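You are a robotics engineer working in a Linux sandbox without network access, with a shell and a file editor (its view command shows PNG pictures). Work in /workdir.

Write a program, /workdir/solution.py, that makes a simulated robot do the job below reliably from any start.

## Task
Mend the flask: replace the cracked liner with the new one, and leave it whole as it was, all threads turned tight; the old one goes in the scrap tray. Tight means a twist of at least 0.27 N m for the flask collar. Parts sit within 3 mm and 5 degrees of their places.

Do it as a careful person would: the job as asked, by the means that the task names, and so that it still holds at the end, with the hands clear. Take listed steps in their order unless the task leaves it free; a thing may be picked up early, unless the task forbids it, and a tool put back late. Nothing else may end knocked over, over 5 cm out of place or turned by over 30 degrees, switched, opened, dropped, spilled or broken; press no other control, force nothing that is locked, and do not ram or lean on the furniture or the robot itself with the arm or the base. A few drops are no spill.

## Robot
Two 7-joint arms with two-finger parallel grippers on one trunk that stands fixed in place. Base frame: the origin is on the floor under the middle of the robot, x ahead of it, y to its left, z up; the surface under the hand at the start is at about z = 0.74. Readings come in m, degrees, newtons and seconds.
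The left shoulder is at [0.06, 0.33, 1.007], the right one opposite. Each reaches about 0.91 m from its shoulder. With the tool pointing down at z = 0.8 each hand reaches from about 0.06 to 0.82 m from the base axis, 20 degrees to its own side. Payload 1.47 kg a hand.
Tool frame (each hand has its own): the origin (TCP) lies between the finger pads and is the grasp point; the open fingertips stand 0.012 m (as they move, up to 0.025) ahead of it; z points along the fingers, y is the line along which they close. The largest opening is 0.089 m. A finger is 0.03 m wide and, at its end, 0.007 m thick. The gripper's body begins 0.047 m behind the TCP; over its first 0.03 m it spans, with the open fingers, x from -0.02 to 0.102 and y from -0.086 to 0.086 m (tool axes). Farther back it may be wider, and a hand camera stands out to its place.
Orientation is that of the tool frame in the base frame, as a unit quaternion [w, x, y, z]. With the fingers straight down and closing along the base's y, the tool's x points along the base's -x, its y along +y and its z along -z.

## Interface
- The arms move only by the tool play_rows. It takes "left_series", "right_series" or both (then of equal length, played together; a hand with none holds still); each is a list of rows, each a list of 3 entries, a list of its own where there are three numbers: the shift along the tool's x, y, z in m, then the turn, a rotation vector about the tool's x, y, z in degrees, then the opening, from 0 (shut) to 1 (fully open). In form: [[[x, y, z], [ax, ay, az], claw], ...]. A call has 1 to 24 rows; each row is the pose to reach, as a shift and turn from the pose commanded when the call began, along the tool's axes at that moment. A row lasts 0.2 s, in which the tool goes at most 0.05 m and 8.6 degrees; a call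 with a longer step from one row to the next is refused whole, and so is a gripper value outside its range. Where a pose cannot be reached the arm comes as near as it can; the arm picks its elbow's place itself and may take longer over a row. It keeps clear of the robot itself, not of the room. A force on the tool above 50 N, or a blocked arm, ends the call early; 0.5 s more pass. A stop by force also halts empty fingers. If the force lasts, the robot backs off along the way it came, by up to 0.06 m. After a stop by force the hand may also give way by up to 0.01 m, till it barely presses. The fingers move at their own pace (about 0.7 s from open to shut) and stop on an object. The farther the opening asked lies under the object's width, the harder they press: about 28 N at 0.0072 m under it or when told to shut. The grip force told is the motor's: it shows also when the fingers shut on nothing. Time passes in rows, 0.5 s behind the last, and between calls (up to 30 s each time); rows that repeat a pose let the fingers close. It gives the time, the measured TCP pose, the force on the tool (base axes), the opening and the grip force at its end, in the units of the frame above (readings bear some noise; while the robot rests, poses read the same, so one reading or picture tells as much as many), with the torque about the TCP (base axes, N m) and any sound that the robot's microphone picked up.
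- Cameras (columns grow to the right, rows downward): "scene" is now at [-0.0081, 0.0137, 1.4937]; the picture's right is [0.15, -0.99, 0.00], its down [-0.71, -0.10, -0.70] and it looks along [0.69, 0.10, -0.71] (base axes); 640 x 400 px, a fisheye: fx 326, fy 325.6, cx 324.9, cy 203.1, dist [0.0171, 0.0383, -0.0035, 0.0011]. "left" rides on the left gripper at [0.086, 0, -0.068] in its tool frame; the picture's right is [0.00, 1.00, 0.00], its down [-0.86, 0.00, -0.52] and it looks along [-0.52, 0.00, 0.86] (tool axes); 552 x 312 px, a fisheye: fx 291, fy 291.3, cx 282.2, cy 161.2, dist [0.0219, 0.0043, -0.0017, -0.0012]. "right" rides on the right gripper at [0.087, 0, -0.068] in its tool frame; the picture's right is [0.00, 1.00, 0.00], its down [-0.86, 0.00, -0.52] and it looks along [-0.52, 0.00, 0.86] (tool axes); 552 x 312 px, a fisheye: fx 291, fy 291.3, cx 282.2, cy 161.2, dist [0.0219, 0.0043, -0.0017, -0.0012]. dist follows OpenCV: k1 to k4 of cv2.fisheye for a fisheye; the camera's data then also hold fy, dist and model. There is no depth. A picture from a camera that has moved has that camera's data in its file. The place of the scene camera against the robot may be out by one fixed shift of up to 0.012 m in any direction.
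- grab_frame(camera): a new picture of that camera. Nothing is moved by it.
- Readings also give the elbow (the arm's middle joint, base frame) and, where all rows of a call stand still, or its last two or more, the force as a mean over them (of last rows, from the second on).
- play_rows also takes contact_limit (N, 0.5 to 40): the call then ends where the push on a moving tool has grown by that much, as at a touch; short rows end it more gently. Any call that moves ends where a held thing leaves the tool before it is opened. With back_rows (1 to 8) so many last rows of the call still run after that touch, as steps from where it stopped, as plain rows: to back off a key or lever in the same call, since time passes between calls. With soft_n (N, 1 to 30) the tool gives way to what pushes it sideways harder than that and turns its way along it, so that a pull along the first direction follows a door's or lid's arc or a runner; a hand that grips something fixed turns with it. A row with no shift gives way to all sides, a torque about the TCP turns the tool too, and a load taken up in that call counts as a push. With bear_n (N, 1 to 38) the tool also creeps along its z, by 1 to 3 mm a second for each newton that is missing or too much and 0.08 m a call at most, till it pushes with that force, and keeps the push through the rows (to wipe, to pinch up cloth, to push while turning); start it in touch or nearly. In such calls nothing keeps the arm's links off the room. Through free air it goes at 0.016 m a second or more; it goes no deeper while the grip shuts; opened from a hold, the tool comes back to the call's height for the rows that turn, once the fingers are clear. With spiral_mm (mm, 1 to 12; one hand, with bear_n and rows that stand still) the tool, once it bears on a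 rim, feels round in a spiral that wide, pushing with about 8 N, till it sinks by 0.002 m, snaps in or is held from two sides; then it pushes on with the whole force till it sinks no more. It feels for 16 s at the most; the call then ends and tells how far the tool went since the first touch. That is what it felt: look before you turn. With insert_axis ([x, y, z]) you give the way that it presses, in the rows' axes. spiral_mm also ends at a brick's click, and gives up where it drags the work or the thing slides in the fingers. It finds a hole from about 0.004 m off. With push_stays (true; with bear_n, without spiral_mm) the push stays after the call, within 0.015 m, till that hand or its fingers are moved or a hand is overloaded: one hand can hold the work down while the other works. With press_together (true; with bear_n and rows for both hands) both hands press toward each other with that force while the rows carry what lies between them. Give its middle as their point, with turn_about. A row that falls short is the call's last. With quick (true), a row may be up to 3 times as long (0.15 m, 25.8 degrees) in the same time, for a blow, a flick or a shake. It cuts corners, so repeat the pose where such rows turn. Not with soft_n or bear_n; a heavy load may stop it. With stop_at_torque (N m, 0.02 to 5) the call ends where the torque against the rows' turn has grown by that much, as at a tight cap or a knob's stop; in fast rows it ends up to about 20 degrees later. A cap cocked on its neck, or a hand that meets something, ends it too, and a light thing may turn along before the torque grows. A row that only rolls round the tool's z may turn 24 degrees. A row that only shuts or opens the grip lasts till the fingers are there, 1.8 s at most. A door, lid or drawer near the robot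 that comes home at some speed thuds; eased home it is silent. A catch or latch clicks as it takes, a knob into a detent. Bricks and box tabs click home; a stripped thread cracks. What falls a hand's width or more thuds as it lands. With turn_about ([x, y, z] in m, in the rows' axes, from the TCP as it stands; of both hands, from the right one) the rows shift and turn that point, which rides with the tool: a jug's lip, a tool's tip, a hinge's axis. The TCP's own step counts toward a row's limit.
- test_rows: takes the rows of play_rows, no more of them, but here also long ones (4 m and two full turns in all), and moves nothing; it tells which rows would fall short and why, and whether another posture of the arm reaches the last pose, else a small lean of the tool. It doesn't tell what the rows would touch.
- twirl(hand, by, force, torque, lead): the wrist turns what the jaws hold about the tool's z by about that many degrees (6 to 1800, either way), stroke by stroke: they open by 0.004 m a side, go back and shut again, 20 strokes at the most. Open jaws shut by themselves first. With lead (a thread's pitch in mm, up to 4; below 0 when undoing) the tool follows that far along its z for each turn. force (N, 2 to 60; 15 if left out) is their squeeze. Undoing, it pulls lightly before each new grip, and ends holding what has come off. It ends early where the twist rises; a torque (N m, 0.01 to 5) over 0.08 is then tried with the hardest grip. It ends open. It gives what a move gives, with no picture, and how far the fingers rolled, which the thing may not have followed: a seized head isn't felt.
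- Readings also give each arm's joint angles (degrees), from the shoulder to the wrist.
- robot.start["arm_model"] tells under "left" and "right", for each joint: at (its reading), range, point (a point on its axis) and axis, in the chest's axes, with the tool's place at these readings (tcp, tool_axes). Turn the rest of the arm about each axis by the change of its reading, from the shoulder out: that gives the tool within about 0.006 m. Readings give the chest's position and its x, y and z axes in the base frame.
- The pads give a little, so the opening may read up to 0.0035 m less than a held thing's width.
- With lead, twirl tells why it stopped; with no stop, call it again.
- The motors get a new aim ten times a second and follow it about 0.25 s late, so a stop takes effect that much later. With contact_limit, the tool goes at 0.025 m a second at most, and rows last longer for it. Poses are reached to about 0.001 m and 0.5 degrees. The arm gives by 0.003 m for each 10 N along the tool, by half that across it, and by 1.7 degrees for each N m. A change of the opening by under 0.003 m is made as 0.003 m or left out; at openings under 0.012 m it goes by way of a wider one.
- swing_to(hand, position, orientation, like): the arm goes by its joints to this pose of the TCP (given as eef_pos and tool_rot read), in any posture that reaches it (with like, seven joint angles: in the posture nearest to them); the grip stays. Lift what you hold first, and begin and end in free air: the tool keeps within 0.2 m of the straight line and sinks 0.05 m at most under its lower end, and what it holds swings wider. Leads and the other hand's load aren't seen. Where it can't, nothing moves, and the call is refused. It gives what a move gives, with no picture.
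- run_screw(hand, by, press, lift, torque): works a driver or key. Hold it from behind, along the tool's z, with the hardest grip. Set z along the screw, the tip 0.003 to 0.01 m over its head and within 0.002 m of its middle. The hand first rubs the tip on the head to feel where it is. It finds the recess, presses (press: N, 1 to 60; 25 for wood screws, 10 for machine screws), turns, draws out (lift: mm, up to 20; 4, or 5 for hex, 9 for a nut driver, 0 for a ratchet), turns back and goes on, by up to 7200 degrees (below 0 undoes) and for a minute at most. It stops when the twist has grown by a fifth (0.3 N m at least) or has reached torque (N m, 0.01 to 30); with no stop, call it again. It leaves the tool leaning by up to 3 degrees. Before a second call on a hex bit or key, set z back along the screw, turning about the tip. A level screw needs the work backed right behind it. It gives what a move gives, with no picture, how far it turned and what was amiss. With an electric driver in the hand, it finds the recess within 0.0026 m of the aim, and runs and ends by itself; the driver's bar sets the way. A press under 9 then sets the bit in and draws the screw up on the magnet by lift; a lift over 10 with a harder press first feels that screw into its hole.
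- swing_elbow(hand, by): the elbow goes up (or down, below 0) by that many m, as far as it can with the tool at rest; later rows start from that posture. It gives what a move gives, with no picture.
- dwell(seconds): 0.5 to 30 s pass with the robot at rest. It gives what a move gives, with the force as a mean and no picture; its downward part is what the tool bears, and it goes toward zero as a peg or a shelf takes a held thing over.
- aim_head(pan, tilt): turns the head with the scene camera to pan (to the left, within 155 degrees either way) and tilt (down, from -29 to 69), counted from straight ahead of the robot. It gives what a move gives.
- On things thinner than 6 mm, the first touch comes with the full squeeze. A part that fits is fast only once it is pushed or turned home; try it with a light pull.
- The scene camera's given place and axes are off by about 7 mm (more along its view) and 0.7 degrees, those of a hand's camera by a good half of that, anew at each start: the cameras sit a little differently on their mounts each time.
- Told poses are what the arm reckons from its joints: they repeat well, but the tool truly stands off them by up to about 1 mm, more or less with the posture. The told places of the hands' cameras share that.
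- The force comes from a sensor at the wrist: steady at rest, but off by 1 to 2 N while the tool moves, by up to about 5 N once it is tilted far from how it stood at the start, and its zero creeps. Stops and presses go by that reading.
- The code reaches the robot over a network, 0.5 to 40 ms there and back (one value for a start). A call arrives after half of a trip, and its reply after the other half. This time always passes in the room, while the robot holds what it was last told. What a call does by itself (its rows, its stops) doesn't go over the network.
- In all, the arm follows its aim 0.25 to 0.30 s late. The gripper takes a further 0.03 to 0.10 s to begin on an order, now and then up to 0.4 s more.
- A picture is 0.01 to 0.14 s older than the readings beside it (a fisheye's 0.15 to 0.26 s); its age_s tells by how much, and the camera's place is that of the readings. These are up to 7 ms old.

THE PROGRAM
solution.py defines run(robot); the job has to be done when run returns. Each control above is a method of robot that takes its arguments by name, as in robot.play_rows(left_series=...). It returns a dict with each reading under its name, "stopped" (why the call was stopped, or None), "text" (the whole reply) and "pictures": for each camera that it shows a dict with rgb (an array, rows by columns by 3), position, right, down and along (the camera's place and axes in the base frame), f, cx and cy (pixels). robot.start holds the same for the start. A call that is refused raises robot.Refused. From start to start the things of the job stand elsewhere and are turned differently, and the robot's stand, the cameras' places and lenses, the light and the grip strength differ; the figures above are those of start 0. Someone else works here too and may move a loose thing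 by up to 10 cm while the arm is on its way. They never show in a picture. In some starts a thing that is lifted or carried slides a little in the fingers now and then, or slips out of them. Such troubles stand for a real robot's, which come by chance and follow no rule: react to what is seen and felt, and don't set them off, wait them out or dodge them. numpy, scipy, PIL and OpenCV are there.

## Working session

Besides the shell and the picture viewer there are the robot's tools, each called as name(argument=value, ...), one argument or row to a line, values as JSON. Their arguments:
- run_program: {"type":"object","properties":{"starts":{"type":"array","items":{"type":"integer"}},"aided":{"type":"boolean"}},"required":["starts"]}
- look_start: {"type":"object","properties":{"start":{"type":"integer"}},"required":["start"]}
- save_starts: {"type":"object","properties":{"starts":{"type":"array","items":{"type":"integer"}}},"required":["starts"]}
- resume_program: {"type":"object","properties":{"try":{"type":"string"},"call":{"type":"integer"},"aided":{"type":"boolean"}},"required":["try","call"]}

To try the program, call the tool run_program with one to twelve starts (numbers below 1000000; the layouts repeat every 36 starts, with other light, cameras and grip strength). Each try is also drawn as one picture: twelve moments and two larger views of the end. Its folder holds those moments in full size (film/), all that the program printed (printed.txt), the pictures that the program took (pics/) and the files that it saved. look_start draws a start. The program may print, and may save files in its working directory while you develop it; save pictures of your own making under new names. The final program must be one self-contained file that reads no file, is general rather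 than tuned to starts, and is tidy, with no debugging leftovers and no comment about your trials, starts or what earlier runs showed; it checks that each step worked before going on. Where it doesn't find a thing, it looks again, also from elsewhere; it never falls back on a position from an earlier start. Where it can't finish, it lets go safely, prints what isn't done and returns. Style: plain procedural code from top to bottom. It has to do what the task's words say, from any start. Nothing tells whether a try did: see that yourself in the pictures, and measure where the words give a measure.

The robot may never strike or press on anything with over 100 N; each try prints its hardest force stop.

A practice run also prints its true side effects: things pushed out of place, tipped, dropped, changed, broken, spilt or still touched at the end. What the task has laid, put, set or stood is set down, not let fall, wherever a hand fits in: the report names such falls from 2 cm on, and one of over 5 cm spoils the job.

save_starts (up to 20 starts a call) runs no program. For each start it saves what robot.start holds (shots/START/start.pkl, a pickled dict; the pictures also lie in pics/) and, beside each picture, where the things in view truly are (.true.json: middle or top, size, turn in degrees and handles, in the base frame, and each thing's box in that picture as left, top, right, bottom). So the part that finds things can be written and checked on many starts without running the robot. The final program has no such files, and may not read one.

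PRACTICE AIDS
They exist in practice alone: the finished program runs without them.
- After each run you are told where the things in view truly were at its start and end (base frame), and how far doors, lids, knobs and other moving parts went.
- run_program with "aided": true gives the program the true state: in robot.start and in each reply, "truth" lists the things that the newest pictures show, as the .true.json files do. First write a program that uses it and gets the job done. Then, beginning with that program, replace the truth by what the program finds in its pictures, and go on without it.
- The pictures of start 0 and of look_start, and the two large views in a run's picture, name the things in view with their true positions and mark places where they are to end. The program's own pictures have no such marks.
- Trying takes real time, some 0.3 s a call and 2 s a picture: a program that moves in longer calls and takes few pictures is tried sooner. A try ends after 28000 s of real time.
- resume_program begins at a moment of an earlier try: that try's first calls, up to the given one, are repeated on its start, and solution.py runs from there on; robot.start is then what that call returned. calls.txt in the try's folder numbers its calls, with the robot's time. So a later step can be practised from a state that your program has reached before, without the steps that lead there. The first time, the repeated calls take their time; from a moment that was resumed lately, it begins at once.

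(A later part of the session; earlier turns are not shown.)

```bash
cd /workdir; cat src/a_head.py src/b_parts.py src/c_vision.py
```

```text
"""Mend the flask: swap its cracked liner for the new one.

The right hand holds the shell from the side at a clear work spot. The left hand takes the flask apart and builds it
up again. Parts are found by fitting their outlines, as bodies of revolution, to the edges in the pictures.
"""
from types import SimpleNamespace

import cv2
import numpy as np
from scipy import ndimage
from scipy.optimize import least_squares
from scipy.spatial.transform import Rotation

UP = np.array([0.0, 0.0, 1.0])
TABLE = 0.740
TRAY = (0.125, 0.06)                      # half its length and width
TRAY_FLOOR, TRAY_RIM = 0.744, 0.768
CELL = 0.004                              # of the map of the table
SHOULDER = {'left': np.array([0.06, 0.33, 1.007]), 'right': np.array([0.06, -0.33, 1.007])}
WIDE = 0.0889                             # the grippers' full opening
SIDE_GRIP = TABLE + 0.080                 # the fingers pass between the handle's bars at this height
SIDE_POSTURE = [-28, 76, 60, 130, 153, 62, 125]   # right arm with its wrist housing turned up, off the table
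DIP = 7                                   # the right hand dips by this much to keep its wrist over the tray's rim
LEAN = 30                                 # the left hand leans by this much to reach the liners
LOOKOUTS = [(0.42, 0.52), (0.66, 0.52), (0.66, 0.25), (0.42, 0.16), (0.78, 0.35), (0.62, 0.0), (0.42, -0.1)]

# Each part as it sits in the whole flask, in mm: the profile's corners (radius, height over the flask's foot,
# 1 for a crease that shows as an edge), further circles that show, and circles on which its colour shows.
PARTS = {
    'shell': dict(profile=[(43, 0, 1), (43, 5, 1), (40, 6, 1), (40, 122, 1), (38, 122.1, 1), (38, 136, 1)],
                  circles=[(35, 136)], colour='orange', skin=[(40, 40), (40, 105)]),
    'liner': dict(profile=[(26, 8, 0), (32.5, 20, 0), (32.5, 136, 1), (16.2, 162, 1), (16.1, 184.5, 0), (15, 186, 0)],
                  circles=[(12.4, 185.5)], colour=None, skin=[]),
    'seal': dict(profile=[(22.3, 158, 1), (22.3, 170, 1)],
                 circles=[(17.3, 158), (17.3, 170)], colour='cream', skin=[(20, 158), (20, 170)]),
    'collar': dict(profile=[(41, 122, 1), (41, 140, 0), (39, 148, 0), (34, 160, 0), (25, 176, 1), (24, 176.1, 0),
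                            (24, 194, 1)],
                   circles=[(17, 194)], colour='black', skin=[(30, 122), (36, 156), (20, 194)]),
    'stopper': dict(profile=[(10, 174, 1), (12.5, 194, 0), (19.4, 194.1, 1), (19.4, 209, 0), (17, 212, 0)],
                    circles=[], colour='red', skin=[(16, 194), (20, 203), (12, 212)]),
    'cup': dict(profile=[(28.3, 176, 1), (27.5, 220, 0), (25.5, 222, 0)],
                circles=[(25.5, 176)], colour='orange', skin=[(15, 176), (28, 200), (15, 222)]),
}
WHOLE = ['shell', 'collar', 'cup']

# How each part is handled. Lengths are in m, heights count from the flask's foot.
#   grip, beside: the grasp point's height and its distance from the part's axis (the seal is taken by its wall)
#   gape, width:  the opening before and after gripping
#   sure:         the match from which on a close look is believed
#   guide, play:  the parts on which it is centred, and how far off it still goes in
#   entry, rest:  how far over its place it first meets the flask, and how far the hand can lower it unforced
#   span, push:   the opening and the force (N) with which the fingertips press on its top
#   lies, waists: the slopes (degrees) at which it comes to lie, and the heights at which it can then be gripped
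#   lean:         how far the hand leans (degrees) to stand it up again
HANDLING = {
    'cup': SimpleNamespace(
        grip=0.209, beside=0, gape=0.081, width=0.0558, sure=0.7, guide=['collar', 'stopper'], play=0.0017,
        entry=0.037, rest=0, span=0, push=8, lies=[-1], waists=[0.203], lean=42),
    'stopper': SimpleNamespace(
        grip=0.2205, beside=0, gape=0.064, width=0.0392, sure=0.7, guide=['collar'], play=0.002,
        entry=0.021, rest=0.007, span=0, push=30, lies=[0, 25], waists=[0.204], lean=52),
    'collar': SimpleNamespace(
        grip=0.202, beside=0, gape=0.073, width=0.048, sure=0.42, guide=['liner'], play=0.0008,
        entry=0.066, rest=0.01, span=0.033, push=5, lies=[-17], waists=[0.14], lean=53),
    'seal': SimpleNamespace(
        grip=0.1872, beside=-0.015, gape=0.023, width=0.0115, sure=0.65, guide=['liner'], play=0.0012,
        entry=0.03, rest=0.024, span=0.039, push=6, lies=[0, 60], waists=[], lean=40),
    'liner': SimpleNamespace(
        grip=0.191, beside=0, gape=0.058, width=0.0329, sure=0.45, guide=['shell'], play=0.003,
        entry=0.129, rest=0.002, span=0.022, push=5, lies=[0], waists=[0.1, 0.045], lean=65),
}

# What is known at present: readings, where things are, what the hands hold.
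now = SimpleNamespace()


class Stuck(Exception):
    """The job cannot go on."""


class Astray(Exception):
    """A thing has left the hand, or is not where it should be."""


def part_of(thing):
    return thing.split()[-1]


def ways(thing):
    return HANDLING[part_of(thing)]


def profile(thing):
    """The radii and heights of a thing's corners, in m."""
    return np.array(PARTS[part_of(thing)]['profile'])[:, :2].T / 1000


def extent(thing):
    """The radius of a thing and the heights of its foot and top over its origin."""
    radii, heights = profile(thing)
    return radii.max(), heights[0], heights[-1]


def mid_height(thing):
    return np.mean(extent(thing)[1:])


def within(thing, points, margin):
    """Which points, given in a thing's own frame, lie inside it or within margin of its side."""
    radii, heights = profile(thing)
    return np.hypot(points[..., 0], points[..., 1]) < np.interp(points[..., 2], heights, radii + margin, 0, 0)


# ---------------------------------------------------------------- geometry

def unit(v):
    return v / np.linalg.norm(v, axis=-1, keepdims=True)


def heading(degrees):
    return np.array([np.cos(np.radians(degrees)), np.sin(np.radians(degrees)), 0.0])


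def bearing(v):
    return np.degrees(np.arctan2(v[1], v[0]))


def frame(z, x):
    """Rotation matrix with this z axis and an x axis as near as can be to the one given."""
    z = unit(np.asarray(z, float))
    x = unit(x - z * (x @ z))
    return np.column_stack([x, np.cross(z, x), z])


def turn(degrees):
    return Rotation.from_rotvec(degrees, degrees=True).as_matrix()


def swivel(a, b):
    """The least turn that takes the direction a to the direction b."""
    about = np.cross(a, b) + 1e-12
    return turn(unit(about) * np.degrees(np.arctan2(np.linalg.norm(about), a @ b)))


def wrap(degrees):
    return (degrees + 180) % 360 - 180


def at_height(p, z):
    return np.array([p[0], p[1], z], float)


def apart(a, b):
    return np.hypot(a[0] - b[0], a[1] - b[1])


# ---------------------------------------------------------------- pictures

def develop(picture, tool=None, width=None):
    """A picture with its edge images. A hand's picture also keeps where the fingers were."""
    rgb = cv2.GaussianBlur(picture['rgb'].astype(np.float32), (0, 0), 0.9)
    gx, gy = cv2.Sobel(rgb, -1, 1, 0) / 8, cv2.Sobel(rgb, -1, 0, 1) / 8
    tensor = np.dstack([(gx * gx).sum(2), (gx * gy).sum(2), (gy * gy).sum(2)])
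    energy = tensor[..., 0] + tensor[..., 2]
    noise = 6 + 6 * np.percentile(energy, 30)
    grain = np.dstack([tensor[..., 0] - tensor[..., 2], 2 * tensor[..., 1]]) / (energy + noise)[..., None]
    return SimpleNamespace(
        rgb=rgb, tensor=tensor, noise=noise, grain=grain, blur=0, tool=tool, width=width, floor=0,
        eye=np.array(picture['position'], float),
        axes=unit(np.array([picture['right'], picture['down'], picture['along']], float)),
        focal=np.array([picture['f'], picture['fy']]), centre=np.array([picture['cx'], picture['cy']]),
        dist=picture['dist'])


def remounted(view, error):
    """The view with its camera shifted (m) and turned (degrees) along its own axes."""
    return SimpleNamespace(**{**vars(view), 'eye': view.eye + error[:3] @ view.axes,
                              'axes': turn(error[3:6]).T @ view.axes})


def without(view, cylinders):
    """The view with the edges wiped out where it shows these upright cylinders (x, y, radius, top)."""
    keep = np.ones(view.rgb.shape[:2] + (1,), np.float32)
    for x, y, radius, top in cylinders:
        rims = np.concatenate([circle(radius, z, 0.015)[0] for z in (TABLE, top)]) + [x, y, 0]
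        cv2.fillConvexPoly(keep, cv2.convexHull(pixels(view, rims).astype(np.int32)), 0)
    return SimpleNamespace(**{**vars(view), 'grain': view.grain * keep, 'tensor': view.tensor * keep, 'blur': 0})


def pixels(view, points):
    c = (points - view.eye) @ view.axes.T
    r = np.hypot(c[..., 0], c[..., 1]) + 1e-12
    angle = np.arctan2(r, c[..., 2])
    a2, k = angle * angle, view.dist
    scale = angle * (1 + a2 * (k[0] + a2 * (k[1] + a2 * (k[2] + a2 * k[3])))) / r
    return view.centre + view.focal * c[..., :2] * scale[..., None]


def sample(image, uv):
    flat = np.zeros((uv[..., 0].size // 512 * 512 + 512, 2), np.float32)
    flat[:uv[..., 0].size] = uv.reshape(-1, 2)
    values = cv2.remap(image, flat.reshape(-1, 512, 2), None, cv2.INTER_LINEAR)
    values = values.reshape(len(flat), -1)
    return values[:uv[..., 0].size].reshape(uv.shape[:-1] + values.shape[1:])


def in_sight(view, points):
    """Which points lie in the picture and not behind the camera's own fingers."""
    uv = pixels(view, points)
    seen = ((uv > 2) & (uv < np.array(view.rgb.shape[1::-1]) - 3)).all(-1) & (points[..., 2] > view.floor)
    if view.tool is not None:
        p, eye = (points - view.tool[0]) @ view.tool[1], (view.eye - view.tool[0]) @ view.tool[1]
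        for x in (0.016, 0.0, -0.016):
            share = (eye[0] - x) / np.maximum(eye[0] - p[..., 0], 1e-6)
            q = eye + share[..., None] * (p - eye)
            out, back = np.abs(q[..., 1]) - view.width / 2, finger_reach(view.width) - q[..., 2]
            thickness = np.interp(back, [0.009, 0.011, 0.025, 0.045], [0.010, 0.017, 0.02, 0.06])
            seen &= ~((share < 1.05) & (out > -0.0015) & (out < thickness) & (back > -0.003))
    return seen


def finger_reach(width):
    """How far the fingertips stand ahead of the grasp point."""
    return np.interp(1000 * width, [0, 14, 25, 37, 55, 80, 89], [24.3, 25.2, 25.2, 24.3, 22, 15.4, 12]) / 1000


def is_colour(rgb, colour):
    red, green, blue = np.moveaxis(rgb, -1, 0)
    high, low = rgb.max(-1), rgb.min(-1)
    if colour == 'orange':
        return (red > 1.25 * green) & (green > 1.15 * blue) & (red > 40)
    if colour == 'red':
        return (red > 1.4 * green) & (green < 1.35 * blue + 5) & (red > 30)
    if colour == 'cream':
        return (low > 80) & (low > 0.65 * high)
    return (high < 110) & (high - low < 30)


# ---------------------------------------------------------------- outlines

def circle(radius, height, spacing=0.003):
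    phi = np.linspace(0, 2 * np.pi, max(12, int(2 * np.pi * radius / spacing)), endpoint=False)
    cos, sin = np.cos(phi), np.sin(phi)
    return np.column_stack([radius * cos, radius * sin, height + 0 * phi]), np.column_stack([-sin, cos, 0 * phi])


def hidden_by(names, points, eye):
    """Which points, given in the parts' own frame, lie behind these parts."""
    way = unit(eye - points)
    steps = np.array([1.5, 3, 5, 8, 11, 15, 20, 26, 33, 41, 50, 60, 75, 90, 110, 135, 160]) / 1000
    q = points[:, None] + steps[:, None] * way[:, None]
    return np.any([within(name, q, -0.0003).any(1) for name in names], axis=0)


def mirrored_horizon(name, eye, up):
    """Points and directions of the lines at which a shiny part begins to mirror the room instead of the table."""
    r, h = profile(name)
    heights = np.arange(h[0], h[-1], 0.003)[:, None, None]
    radial = circle(1, 0, 0.05)[0]
    slope = (np.interp(heights + 1e-4, h, r) - np.interp(heights, h, r)) / 1e-4
    points, normals = np.interp(heights, h, r) * radial + heights * UP, unit(radial - slope * UP)
    rays = unit(points - eye)
    facing = (rays * normals).sum(-1)
    room = rays @ up - 2 * facing * (normals @ up) > -0.15
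    line = (room != np.roll(room, 1, axis=1)) & (facing < -0.1)
    return points[line], unit(UP + slope * radial)[line]


def outline(names, origin, axis, eye):
    """Points on the edges that these parts show from the eye, the edges' directions, and points of known colour."""
    basis = frame(axis, eye - origin + 1e-6)
    local_eye = (eye - origin) @ basis
    away, _, high = local_eye
    edges, skins = [], []
    for name in names:
        part = PARTS[part_of(name)]
        r, h = profile(name)
        dr, dh = np.diff(r, prepend=0, append=0), np.diff(h, prepend=h[0], append=h[-1])
        for i in range(len(r)):
            p, t = circle(r[i], h[i])
            facing = [dh[j] * (away * t[:, 1] - r[i]) - dr[j] * (high - h[i]) > 0 for j in (i, i + 1)]
            keep = (facing[0] | facing[1]) if part['profile'][i][2] else (facing[0] != facing[1])
            edges.append((p[keep], t[keep]))
            cos = (r[i] + dr[i] / dh[i] * (high - h[i])) / away if i else 1
            if abs(cos) < 1:
                count = round(np.hypot(dr[i], dh[i]) / 0.003)
                back = (np.arange(count) + 0.5) / max(count, 1)
                for sin in (np.sqrt(1 - cos * cos), -np.sqrt(1 - cos * cos)):
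                    step = np.array([dr[i] * cos, dr[i] * sin, dh[i]])
                    p = np.array([r[i] * cos, r[i] * sin, h[i]]) - back[:, None] * step
                    edges.append((p, np.tile(unit(step), (count, 1))))
        edges += [circle(a / 1000, b / 1000) for a, b in part['circles']]
        if name == 'new liner' and abs(axis[2]) < 0.5:
            edges.append(mirrored_horizon(name, local_eye, UP @ basis))
        for a, b in part['skin']:
            p = circle(a / 1000, b / 1000, 0.008)[0]
            p = p[~hidden_by(names, p, local_eye)]
            skins.append((part['colour'], origin + p @ basis.T))
    points, tangents = (np.concatenate(v) for v in zip(*edges))
    shown = ~hidden_by(names, points, local_eye)
    return origin + points[shown] @ basis.T, tangents[shown] @ basis.T, skins


def normals_in(view, points, tangents):
    uv = pixels(view, points)
    along = unit(pixels(view, points + 1e-4 * tangents) - uv + 1e-9)
    return uv, np.stack([-along[..., 1], along[..., 0]], -1)


def match(view, shape, shifts=np.zeros((1, 3)), blur=0.0):
    """How well an outline lies on the picture's edges and colours, from 0 to 1, at each of these shifts."""
    points, tangents, skins = shape
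    moved = points + shifts[:, None]
    seen = in_sight(view, moved)
    n = normals_in(view, points, tangents)[1]
    grain = sample(blurred_grain(view, blur), pixels(view, moved))
    agreement = grain[..., 0] * (n[:, 0] ** 2 - n[:, 1] ** 2) + grain[..., 1] * 2 * n[:, 0] * n[:, 1]
    score = (agreement * seen).sum(1) / np.maximum(seen.sum(1), 0.55 * (points[:, 2] > view.floor).sum() + 1)
    right, shown = np.ones(len(shifts)), np.ones(len(shifts))
    for colour, skin in skins:
        if len(skin):
            moved = skin + shifts[:, None]
            seen = in_sight(view, moved)
            right += (is_colour(sample(view.rgb, pixels(view, moved)), colour) & seen).sum(1)
            shown += seen.sum(1)
    return score * np.minimum(1, 1.5 * right / shown)


def blurred_grain(view, blur):
    if not blur:
        return view.grain
    if view.blur != blur:
        view.blur, view.soft_grain = blur, cv2.GaussianBlur(view.grain, (0, 0), blur)
    return view.soft_grain


def nearest_edges(view, points, tangents, reach):
    """For each outline point: the pixel of the edge that lies across it within reach, its normal and a weight."""
    uv, n = normals_in(view, points, tangents)
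    offsets = np.arange(-reach - 1, reach + 1.01, 0.5)
    t = sample(view.tensor, uv[:, None] + offsets[:, None] * n[:, None])
    across = t[..., 0] * n[:, :1] ** 2 + 2 * t[..., 1] * n[:, :1] * n[:, 1:] + t[..., 2] * n[:, 1:] ** 2
    clear = np.maximum(2 * across - t[..., 0] - t[..., 2], 0) / (t[..., 0] + t[..., 2] + 2 * view.noise)
    strength = np.sqrt(np.maximum(across, 0))
    before, here, after = strength[:, :-2], strength[:, 1:-1], strength[:, 2:]
    merit = ((here > before) & (here >= after)) * clear[:, 1:-1] * here ** 0.3 * np.exp(-(offsets[1:-1] / reach) ** 2)
    best = (np.arange(len(uv)), merit.argmax(1))
    bend = np.minimum(before[best] - 2 * here[best] + after[best], -1e-6)
    offset = offsets[1:-1][best[1]] + np.clip(0.25 * (before[best] - after[best]) / bend, -0.5, 0.5)
    weight = clear[:, 1:-1][best] * (merit[best] > 0) * in_sight(view, points)
    return uv + offset[:, None] * n, n, weight


def fit(scene, spread, reaches=(6, 4, 2.5, 2)):
    """Adjusts parameters, which start at zero and are expected within spread, till the outlines lie on edges.

    scene(parameters) gives a list of (view, part names, origin, axis).
    """
    spread = np.array(spread, float)
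    x = np.zeros(len(spread))
    for reach in reaches:
        found = []
        for view, names, origin, axis in scene(x * spread):
            points, tangents, _ = outline(names, origin, axis, view.eye)
            local = (points - origin) @ frame(axis, view.eye - origin + 1e-6)
            found.append((local, *nearest_edges(view, points, tangents, reach)))

        def misses(x):
            out = [x]
            for (view, _, origin, axis), (local, uv, n, weight) in zip(scene(x * spread), found):
                points = origin + local @ frame(axis, view.eye - origin + 1e-6).T
                miss = ((pixels(view, points) - uv) * n).sum(1) / (0.25 * reach)
                out.append(np.sign(miss) * np.sqrt(weight * np.log1p(miss * miss)))
            return np.concatenate(out)

        x = least_squares(misses, x, method='lm', max_nfev=12 * (len(x) + 1)).x
    return x * spread
```

```bash
cd /workdir; cat src/d_find.py src/e_move.py src/f_plan.py
```

```text
# ---------------------------------------------------------------- finding things

def settle(views, names, origin):
    """The place of upright parts, refined from a close guess, and how well they match there."""
    shift = fit(lambda s: [(v, names, origin + [*s, 0], UP) for v in views], [0.02, 0.02], (5, 3, 2))
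    origin = origin + [*shift, 0]
    return origin, best_views([match(v, outline(names, origin, UP, v.eye)) for v in views])[0]


def best_views(scores):
    """The mean over the better half of the views, since not every view shows every place."""
    return np.sort(scores, axis=0)[len(scores) // 2:].mean(0)


def scan(views, names, origin, axis, radius, taken=()):
    """Rough places, the best first, for parts shifted level by up to radius, but not to the places taken."""
    top = origin + axis * np.mean([extent(name)[2] for name in names])
    step = 2.5 * np.mean([np.linalg.norm(v.eye - top) / v.focal[0] for v in views])
    cell = step * (np.mgrid[:13, :13, :1].reshape(3, -1).T - [6, 6, 0])
    count = int(np.ceil(radius / (13 * step) - 0.5))
    found = []
    for tile in 13 * step * np.mgrid[-count:count + 1, -count:count + 1, :1].reshape(3, -1).T:
        if np.linalg.norm(tile) < radius + 9 * step:
            scores = best_views([match(v, outline(names, origin + tile, axis, v.eye), cell, 1.5) for v in views])
            for place in taken:
                scores[np.linalg.norm((origin + tile + cell - place)[:, :2], axis=1) < 0.05] = -1
            found.append((origin + tile + cell[scores.argmax()], scores.max()))
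    return sorted(found, key=lambda f: -f[1])


def search(views, names, near, radius, taken=()):
    """The best place for upright parts within radius of near, and how well they match there."""
    rough = scan(views, names, near, UP, radius, taken)[:4]
    return max((settle(views, names, origin) for origin, _ in rough), key=lambda f: f[1])


def lowest(thing, axis):
    """The height of a thing's lowest point over its origin."""
    radii, heights = profile(thing)
    return (heights * axis[2] - radii * np.hypot(axis[0], axis[1])).min()


def resting_poses(thing, spot):
    """The ways (origin, axis) in which a thing may rest on a level top with its middle over this spot."""
    axes = [UP] if part_of(thing) in ('liner', 'seal') else [UP, -UP]
    axes += [unit(heading(degrees) + UP * np.tan(np.radians(slope)))
             for slope in ways(thing).lies for degrees in range(0, 360, 20)]
    return [(at_height(spot - axis * mid_height(thing), spot[2] - lowest(thing, axis)), axis) for axis in axes]


def settle_freely(views, thing, origin, axis):
    """A thing's pose, refined from a close guess, with its match and the weight of the edges that speak for it."""
    height, across = mid_height(thing), frame(axis, np.array([0.9, 0.3, 0.2]))[:, :2]

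    def pose(x):
        tilted = unit(axis + across @ x[3:])
        moved = origin + x[:3] + height * (axis - tilted)
        return at_height(moved, max(moved[2], TABLE - 0.001 - lowest(thing, tilted))), tilted

    origin, axis = pose(fit(lambda x: [(v, [thing], *pose(x)) for v in views], [0.01, 0.01, 0.01, 0.2, 0.2]))
    shapes = [outline([thing], origin, axis, v.eye) for v in views]
    scores = np.array([match(v, shape)[0] for v, shape in zip(views, shapes)])
    return SimpleNamespace(origin=origin, axis=axis, middle=origin + height * axis, score=best_views(scores),
                           weight=(scores - 0.3) @ [len(shape[0]) for shape in shapes])


def likeliest(views, thing, poses, radius, taken):
    """The likeliest pose of a thing, from these poses shifted level by up to radius, but not to the places taken."""
    rough = [(*scan(views, [thing], origin, axis, radius, [p - axis * mid_height(thing) for p in taken])[0], axis)
             for origin, axis in poses]
    rough.sort(key=lambda r: -r[1])
    return max((settle_freely(views, thing, origin, axis) for origin, _, axis in rough[:6]), key=lambda f: f.weight)


def search_freely(views, thing, poses, radius, taken=()):
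    """Like likeliest, with a second thought on which way a lying liner or the cup points."""
    found = likeliest(views, thing, poses, radius, taken)
    if part_of(thing) == 'liner' and found.axis[2] < 0.5:
        axes = [heading(bearing(found.axis) + degrees) for degrees in (-6, 0, 6, 174, 180, 186)]
        return likeliest(views, thing, [(found.middle - a * mid_height(thing), a) for a in axes], 0.045, taken)
    if thing == 'cup' and is_reversed(views, found):
        return settle_freely(views, thing, 2 * found.middle - found.origin, -found.axis)
    return found


def is_reversed(views, cup):
    """Whether the dark inside of the cup shows at the other end than its outline suggests."""
    basis, length = frame(cup.axis, np.array([0.9, 0.3, 0.2])), np.ptp(profile('cup')[1])
    doubt = 0
    for view in views:
        skin = sample(view.rgb, pixels(view, cup.middle + circle(0.026, 0)[0] @ basis.T))[:, 0]
        for sign in (-1, 1):
            end = cup.middle + sign * length / 2 * cup.axis
            inside = sample(view.rgb, pixels(view, end + circle(0.014, 0)[0] @ basis.T))[:, 0]
            facing = max(sign * unit(view.eye - end) @ cup.axis - 0.1, 0)
            doubt += sign * facing * (0.72 - np.median(inside) / (np.percentile(skin, 80) + 1))
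    return doubt > 0


def mounting_error(sightings, names):
    """How a hand camera truly sits, from differently turned (view, flask origin) pairs; the flask's place and match."""
    views, origins = zip(*sightings)
    middle = np.mean(origins, axis=0)
    marks = [outline(names, origin, UP, v.eye)[0] - origin for v, origin in sightings]
    spread = np.array([0.004] * 3 + [0.5] * 3 + [0.02] * 2)

    def misses(x):
        x = x * spread
        return np.concatenate([x / spread] + [
            (pixels(remounted(v, x), middle + [*x[6:], 0] + m[::8]) - pixels(v, origin + m[::8])).ravel() / 3
            for v, origin, m in zip(views, origins, marks)])

    rough = least_squares(misses, np.zeros(8)).x * spread
    x = rough + fit(lambda d: [(remounted(v, rough + d), names, middle + [*(rough + d)[6:], 0], UP) for v in views],
                    spread, (5, 3, 2, 2))
    origin = middle + [*x[6:], 0]
    views = [remounted(v, x) for v in views]
    return x[:6], origin, np.mean([match(v, outline(names, origin, UP, v.eye)) for v in views])


def handle_bearing(sightings):
    """The direction in which the handle points, from (view, flask origin) pairs."""
    path = np.array([(0.046, 0.028), (0.074, 0.028), (0.081, 0.036), (0.081, 0.099), (0.074, 0.107), (0.046, 0.107)])
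    bearings = np.arange(0, 360, 3)
    scores = np.zeros(len(bearings))
    for view, origin in sightings:
        for i, degrees in enumerate(bearings):
            corners = path[:, :1] * heading(degrees) + path[:, 1:] * UP
            bars = [np.linspace(corners[k], corners[k + 1], n) for k, n in ((0, 6), (2, 14), (4, 6))]
            line, along = np.concatenate(bars), np.concatenate([np.tile(unit(b[1] - b[0]), (len(b), 1)) for b in bars])
            shown = ~hidden_by(WHOLE, line, view.eye - origin)
            line, along = origin + line[shown], along[shown]
            if len(line):
                side = 0.006 * unit(np.cross(along, view.eye - line))
                shape = np.concatenate([line + side, line - side]), np.tile(along, (2, 1)), [('black', line)]
                scores[i] += shown.mean() * match(view, shape, blur=1.0)[0]
    return bearings[ndimage.gaussian_filter1d(scores, 1, mode='wrap').argmax()]


def ground_grid(z):
    """Points of the level plane in front of the robot, a map cell apart."""
    x, y = np.mgrid[0.1:1.05:CELL, -0.6:0.9:CELL]
    return np.dstack([x, y, z + 0 * x])


def find_tray(view, near):
    """The middle of the tray, the bearing of its long side and how well it matches."""
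    grid = ground_grid(TRAY_RIM)
    seen = in_sight(view, grid)
    rgb = sample(view.rgb, pixels(view, grid))
    gx, gy = cv2.Sobel(rgb, -1, 0, 1) / 8, cv2.Sobel(rgb, -1, 1, 0) / 8
    xx, xy, yy = (gx * gx).sum(2), (gx * gy).sum(2), (gy * gy).sum(2)
    grain = [(g * seen / (xx + yy + 4 * view.noise)).astype(np.float32) for g in (xx - yy, 2 * xy)]
    dark = (is_colour(rgb, 'black') & seen).astype(np.float32)
    u, v = np.mgrid[-36:37, -36:37] * CELL
    best = SimpleNamespace(score=-1)
    for degrees in range(-90, 90, 3):
        cos, sin = heading(degrees)[:2]
        a, b = np.abs(u * cos + v * sin) - TRAY[0], np.abs(v * cos - u * sin) - TRAY[1]
        ends, sides = [np.exp(-((c + 0.003) / 0.005) ** 2) * (d < -0.01) for c, d in ((a, b), (b, a))]
        inside = (np.maximum(a, b) < -0.025) * 1.0
        along = grain[0] * (cos * cos - sin * sin) + grain[1] * 2 * cos * sin
        score = (0.4 * cv2.filter2D(along, -1, ends / ends.sum()) - 0.6 * cv2.filter2D(along, -1, sides / sides.sum()))
        score = score * (0.5 + 0.5 * cv2.filter2D(dark, -1, inside / inside.sum()))
        score = score * (np.linalg.norm((grid - near)[..., :2], axis=-1) < 0.45)
        if score.max() > best.score:
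            best = SimpleNamespace(middle=grid.reshape(-1, 3)[score.argmax()], bearing=degrees, score=score.max())
    return best


def bare_table(view, near):
    """The map cells that this picture shows as bare table: the largest plain patch around a point on it."""
    grid = ground_grid(TABLE)
    uv = pixels(view, grid)
    soft = cv2.GaussianBlur(np.log(view.rgb + 10), (0, 0), 1.0)
    slope = np.sqrt((cv2.Sobel(soft, -1, 1, 0) ** 2 + cv2.Sobel(soft, -1, 0, 1) ** 2).mean(2)) / 8
    plain = (sample(cv2.dilate(slope, np.ones((2, 2))), uv)[..., 0] < 0.022) & in_sight(view, grid)
    patches = ndimage.label(ndimage.binary_opening(plain, iterations=2))[0]
    around = patches[np.linalg.norm((grid - near)[..., :2], axis=-1) < 0.25]
    return patches == np.bincount(around[around > 0], minlength=2).argmax()


# ---------------------------------------------------------------- moving

def tool(hand):
    w, x, y, z = now.reading[hand + '_tool_rot']
    return np.array(now.reading[hand + '_eef_pos'], float), Rotation.from_quat([x, y, z, w]).as_matrix()


def width(hand):
    return now.reading[hand + '_gripper_width']


def pointing(degrees, lean=0):
    """Fingers down, with the camera on the side of this bearing; leaning lifts the fingertips toward that side."""
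    return frame(heading(degrees) * np.sin(np.radians(lean)) - UP * np.cos(np.radians(lean)), heading(degrees))


def sideways(degrees, lift=0):
    """Fingers level, or lifted by an angle, and the camera on top, for a hand that comes from this bearing."""
    return frame(UP * np.tan(np.radians(lift)) - heading(degrees), UP)


def outward(p, hand='left'):
    return bearing(p - SHOULDER[hand])


def move(hand, p, R=None, step=0.04, touch=None, **options):
    """Moves the tool straight to a pose, ending at a touch of so many newtons. Tells whether it got there."""
    p0, R0 = now.aim[hand]
    R = R0 if R is None else R
    shift, spin = (p - p0) @ R0, Rotation.from_matrix(R0.T @ R).as_rotvec(degrees=True)
    count = int(np.ceil(max(np.linalg.norm(shift) / step, np.linalg.norm(spin) / 7.5, 1) - 1e-6))
    shares = np.arange(1, min(count, 24) + 1) / count
    rows = [[(shift * s).tolist(), (spin * s).tolist(), now.opening[hand] / WIDE] for s in shares]
    if touch:
        options['contact_limit'] = touch
    now.reading = now.robot.play_rows(**{hand + '_series': rows}, **options)
    share = shares[-1]
    if now.reading['stopped'] and shift @ shift > 1e-8:
        share = (tool(hand)[0] - p0) @ (p - p0) / (shift @ shift)
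    now.aim[hand] = p0 + share * (p - p0), R0 @ turn(spin * share)
    astray = (np.linalg.norm(tool(hand)[0] - now.aim[hand][0]) > 0.012
              or np.linalg.norm(tool(hand)[1] - now.aim[hand][1]) > 0.2)
    if astray:
        now.aim[hand] = tool(hand)
    check_hold(hand)
    if now.reading['stopped'] or astray:
        return False
    return count <= 24 or move(hand, p, R, step, **options)


def check_hold(hand):
    held = now.held[hand]
    if held and ('left the' in (now.reading['stopped'] or '') or width(hand) < held.width - 0.008):
        now.held[hand] = None
        raise Astray('the %s left the hand' % held.thing)


def shift_by(hand, offset, **options):
    return move(hand, now.aim[hand][0] + offset, **options)


def rise_to(z, **options):
    p = now.aim['left'][0]
    return p[2] >= z or move('left', at_height(p, z), **options)


def arm_pose(hand, joints):
    """The tool's position and orientation at these joint angles."""
    start = now.robot.start
    model = start['arm_model'][hand]
    turns = turn(unit(np.array(model['axis'])) * (joints - np.array(model['at']))[:, None])
    p, R = np.array(start['chest position']), np.array(start['chest axes']).T
    for point, Q in zip(np.array(model['point']), turns):
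        p, R = p + R @ (point - Q @ point), R @ Q
    return p + R @ model['tcp'], R @ np.array(model['tool_axes']).T


def posture(hand, p, R, like=None):
    """Joint angles near to like that reach a pose, or None."""
    if like is None:
        like = [-outward(p), -10, 0, 110, 0, 70, wrap(bearing(R[:, 0]) - outward(p))]
    low, high = (np.array(now.robot.start['arm_model'][hand]['range']) + [8, -8]).T
    like = np.clip(like, low + 1, high - 1)

    def misses(joints):
        q, Q = arm_pose(hand, joints)
        return np.concatenate([1000 * (q - p), 300 * Rotation.from_matrix(Q @ R.T).as_rotvec(), 0.01 * (joints - like)])

    result = least_squares(misses, like, bounds=(low, high), max_nfev=60)
    return result.x if np.linalg.norm(result.fun[:6]) < 1 else None


def swing(hand, p, R, like=None):
    """Takes a hand through free air to a pose, in a posture well inside the joints' ranges."""
    joints = posture(hand, p, R, like)
    if joints is None:
        return False
    x, y, z, w = Rotation.from_matrix(R).as_quat().tolist()
    try:
        now.reading = now.robot.swing_to(hand=hand, position=[float(v) for v in p], orientation=[w, x, y, z],
                                         like=joints.tolist())
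    except now.robot.Refused:
        return False
    now.aim[hand] = tool(hand) if now.reading['stopped'] else (np.array(p, float), R)
    return not now.reading['stopped']


def grip(hand, opening):
    now.opening[hand] = min(opening, WIDE)
    now.reading = now.robot.play_rows(**{hand + '_series': [[[0, 0, 0], [0, 0, 0], now.opening[hand] / WIDE]]})


def release(hand, opening):
    now.held[hand] = None
    grip(hand, opening)


def pause():
    now.reading = now.robot.dwell(seconds=0.5)


def load():
    """The weight on the left wrist, up to a constant."""
    pause()
    return -now.reading['left_mean force'][2]


def look(camera):
    pause()
    picture = now.robot.grab_frame(camera=camera)['pictures'][camera]
    if camera == 'scene':
        return develop(picture)
    return remounted(develop(picture, tool(camera), width(camera)), now.mount[camera])


# ---------------------------------------------------------------- places and paths

def from_tray(points):
    """How far points lie outside the tray's rim; below zero inside it."""
    along = heading(now.tray.bearing)
    offset = points - now.tray.middle
    a, b = np.abs(offset @ along) - TRAY[0], np.abs(offset @ np.cross(UP, along)) - TRAY[1]
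    return np.hypot(np.maximum(a, 0), np.maximum(b, 0)) + np.minimum(np.maximum(a, b), 0)


def from_line(points, a, b):
    way = (b - a)[..., :2]
    offset = (points - a)[..., :2]
    share = np.clip((offset * way).sum(-1) / ((way * way).sum(-1) + 1e-9), 0, 1)
    return np.linalg.norm(offset - share[..., None] * way, axis=-1)


def bare_spots(radius):
    """Points of the table with at least this much bare table around them."""
    return ground_grid(TABLE)[::2, ::2][ndimage.distance_transform_edt(now.bare)[::2, ::2] * CELL > radius]


def obstacles(but=None):
    """What stands about, the flask and the right hand at it, as upright cylinders (x, y, radius, top)."""
    things = [(origin, extent(t)[0], origin[2] + extent(t)[2]) for t, origin in now.places.items() if t != but]
    things += [(now.flask, 0.045, TABLE + max(extent(t)[2] for t in now.stack)),
               (now.flask + 0.07 * heading(now.handle), 0.025, TABLE + 0.115)]
    if apart(tool('right')[0], now.flask) < 0.1:
        across = heading(now.side + 90)
        things += [(now.flask + back * heading(now.side) + aside * across, radius, TABLE + top)
                   for back, aside, radius, top in ((0.015, 0.04, 0.025, 0.1), (0.015, -0.04, 0.025, 0.1),
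                                                    (0.07, 0.055, 0.035, 0.11), (0.07, -0.055, 0.035, 0.11),
                                                    (0.08, 0, 0.045, 0.19), (0.14, 0, 0.07, 0.19),
                                                    (0.21, 0, 0.07, 0.19), (0.28, 0, 0.07, 0.25))]
    return np.array([(p[0], p[1], radius, top) for p, radius, top in things])


def hand_hull(opening):
    """Points on the outside of a hand, in its tool frame: twelve on the fingers, then its body and wrist."""
    fingers = [(x, side * (opening / 2 + out), z) for x in (-0.015, 0.015) for side in (-1, 1)
               for out, z in ((0.007, finger_reach(opening)), (0.017, 0.005), (0.025, -0.02))]
    body = np.mgrid[-0.02:0.03:3j, -0.086:0.086:9j, -0.047:-0.077:2j].reshape(3, -1).T
    camera = np.mgrid[0.054:0.102:3j, -0.035:0.035:3j, -0.047:-0.077:2j].reshape(3, -1).T
    wrist = [circle(r, z, 0.03)[0] for r, z in ((0.055, -0.11), (0.055, -0.16), (0.09, -0.2), (0.135, -0.245))]
    return np.concatenate([fingers, body, camera] + wrist)


def left_hull():
    """Points on the outside of the left hand and of what it holds, in its tool frame."""
    held, points = now.held['left'], hand_hull(width('left'))
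    if not held:
        return points
    rims = np.concatenate([circle(r, h, 0.015)[0] for r, h in profile(held.thing).T])
    return np.concatenate([points, held.origin + rims @ frame(held.axis, np.array([0.1, 0.9, 0.2])).T])


def room_around(points, cylinders):
    """The least gap between points and upright cylinders."""
    x, y, radius, top = cylinders.T
    return np.maximum(np.hypot(points[:, :1] - x, points[:, 1:2] - y) - radius, points[:, 2:] - top).min()


def clear_height(p, R):
    """The height at which the left hand, with what it holds, is well clear of all that stands near this place."""
    points = at_height(p, 0) + left_hull() @ R.T
    x, y, radius, top = obstacles().T
    near = np.hypot(points[:, :1] - x, points[:, 1:2] - y) < radius + 0.025
    return (np.where(near, top + 0.02, TABLE + 0.05).max(1) - points[:, 2]).max()


def go_to(p, R):
    """Brings the left hand to a pose from above, over all that is in its way, turning it as its wrist allows."""
    if not now.held['left'] and apart(now.aim['left'][0], p) > 0.05:
        rise_to(1.03)
        swing('left', at_height(p, max(p[2], 1.03)), R)
    p0, R0 = now.aim['left']
    roll = wrap(bearing(R[:, 0]) - outward(p)) - now.reading['left_joint angles'][6] + outward(p) - outward(p0)
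    roll += wrap(bearing(R[:, 0]) - bearing(R0[:, 0]) - roll)
    lean = Rotation.from_matrix(R0.T @ turn(-UP * roll) @ R).as_rotvec(degrees=True)
    legs = int(np.ceil(max((apart(p0, p) - 0.012) / 0.07, (abs(roll) - 5) / 90, (np.linalg.norm(lean) - 5) / 90, 0)))
    poses = [(p0 + s * (p - p0), turn(UP * roll * s) @ R0 @ turn(lean * s)) for s in np.linspace(0, 1, 3 * legs + 1)]
    heights = ndimage.maximum_filter1d([max(clear_height(*pose), min(p0[2], p[2])) for pose in poses], 7)
    if legs:
        rise_to(heights[0], step=0.02)
    for q, Q in [(at_height(q, z), Q) for (q, Q), z in zip(poses, heights)][3::3] + [(p, R)]:
        if not move('left', q, Q, step=0.025):
            break
    else:
        return
    rise_to(1.1, step=0.02)
    if not (swing('left', at_height(p, max(p[2], 1.1)), R) and move('left', p, R, step=0.025)):
        raise Stuck('the left hand could not get to where it was needed')


def hand_bearing(thing, origin):
    """The bearing for the left hand's camera that leaves most room for taking a thing here, and that room."""
    way, cylinders = ways(thing), obstacles(thing)
    hull = hand_hull(max(way.gape, 0.06)) + [0, way.beside, 0]
    rolls = np.arange(-140, 141, 10)
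    room = np.array([room_around(origin + UP * way.grip + hull @ pointing(outward(origin) + roll).T, cylinders)
                     for roll in rolls])
    handy = now.reading['left_joint angles'][6] if now.held['left'] else -90
    best = (np.minimum(room, 0.035) - 2e-5 * np.abs(rolls - handy)).argmax()
    return outward(origin) + rolls[best], room[best]


def work_spot(avoid=None):
    """A clear place for the flask that both hands reach well, as far as need be from a point to avoid."""
    spots = bare_spots(0.055)
    shoulder = at_height(SHOULDER['right'], TABLE)
    wrists = spots + 0.15 * unit(shoulder - spots)
    good = ((spots[:, 0] > 0.36) & (from_tray(spots) > 0.09) & (from_tray(wrists) > 0.07)
            & (np.linalg.norm(spots - shoulder, axis=1) > 0.5))
    for thing, origin in now.places.items():
        good &= from_line(origin, spots, wrists) > (0.19 if part_of(thing) == 'liner' else 0.13)
    cost = np.linalg.norm(spots - [0.44, 0.08, TABLE], axis=1)
    good &= cost < 0.2
    if avoid is not None:
        cost -= 5 * np.minimum(from_line(avoid, spots, wrists), 0.19)
    if not good.any():
        raise Stuck('there is no clear spot to work at')
    return spots[good][cost[good].argmin()]


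def parking_spot(thing, lean=None):
    """A spot of bare table near the flask with room for a thing and for the hand, also if that leans by so much."""
    radius, foot, _ = extent(thing)
    tall = part_of(thing) == 'liner'
    nearest, farthest = (0.45, 0.66) if lean is not None else (0.40, 0.72) if tall else (0.27, 0.60)
    spots = bare_spots(max(radius + 0.025, 0.05))
    reach = np.linalg.norm((spots - SHOULDER['left'])[:, :2], axis=1)
    spots = spots[(reach > nearest) & (reach < farthest)]
    room = np.minimum(from_line(spots, now.flask, now.flask + heading(now.side)) - 0.19,
                      spots[:, 1] - now.flask[1] + 0.02)
    for other, origin in now.places.items():
        gap = 0.17 if tall or part_of(other) == 'liner' else radius + extent(other)[0] + 0.045
        room = np.minimum(room, np.linalg.norm((spots - origin)[:, :2], axis=1) - gap)
        if tall and part_of(other) == 'liner':
            room = np.minimum(room, from_line(spots, now.flask, origin) - 0.13)
            room = np.minimum(room, from_line(origin, now.flask, spots) - 0.13)
    if tall:
        room = np.minimum(room, from_line(spots, now.flask, now.home) - 0.17)
    cost = np.linalg.norm(spots - now.flask, axis=1) + 20 * np.maximum(-room, 0)
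    for spot in spots[np.argsort(cost)[:600]]:
        if lean is None:
            hand_room = 0.03 if tall else hand_bearing(thing, spot - UP * foot)[1]
        else:
            hulls = [hand_hull(WIDE) @ pointing(outward(spot), degrees).T for degrees in (lean, -25)]
            hand_room = room_around(spot + UP * 0.03 + np.concatenate(hulls), obstacles())
        if hand_room > 0.015:
            return spot
    raise Stuck('there is no room to put the %s down' % thing)
```

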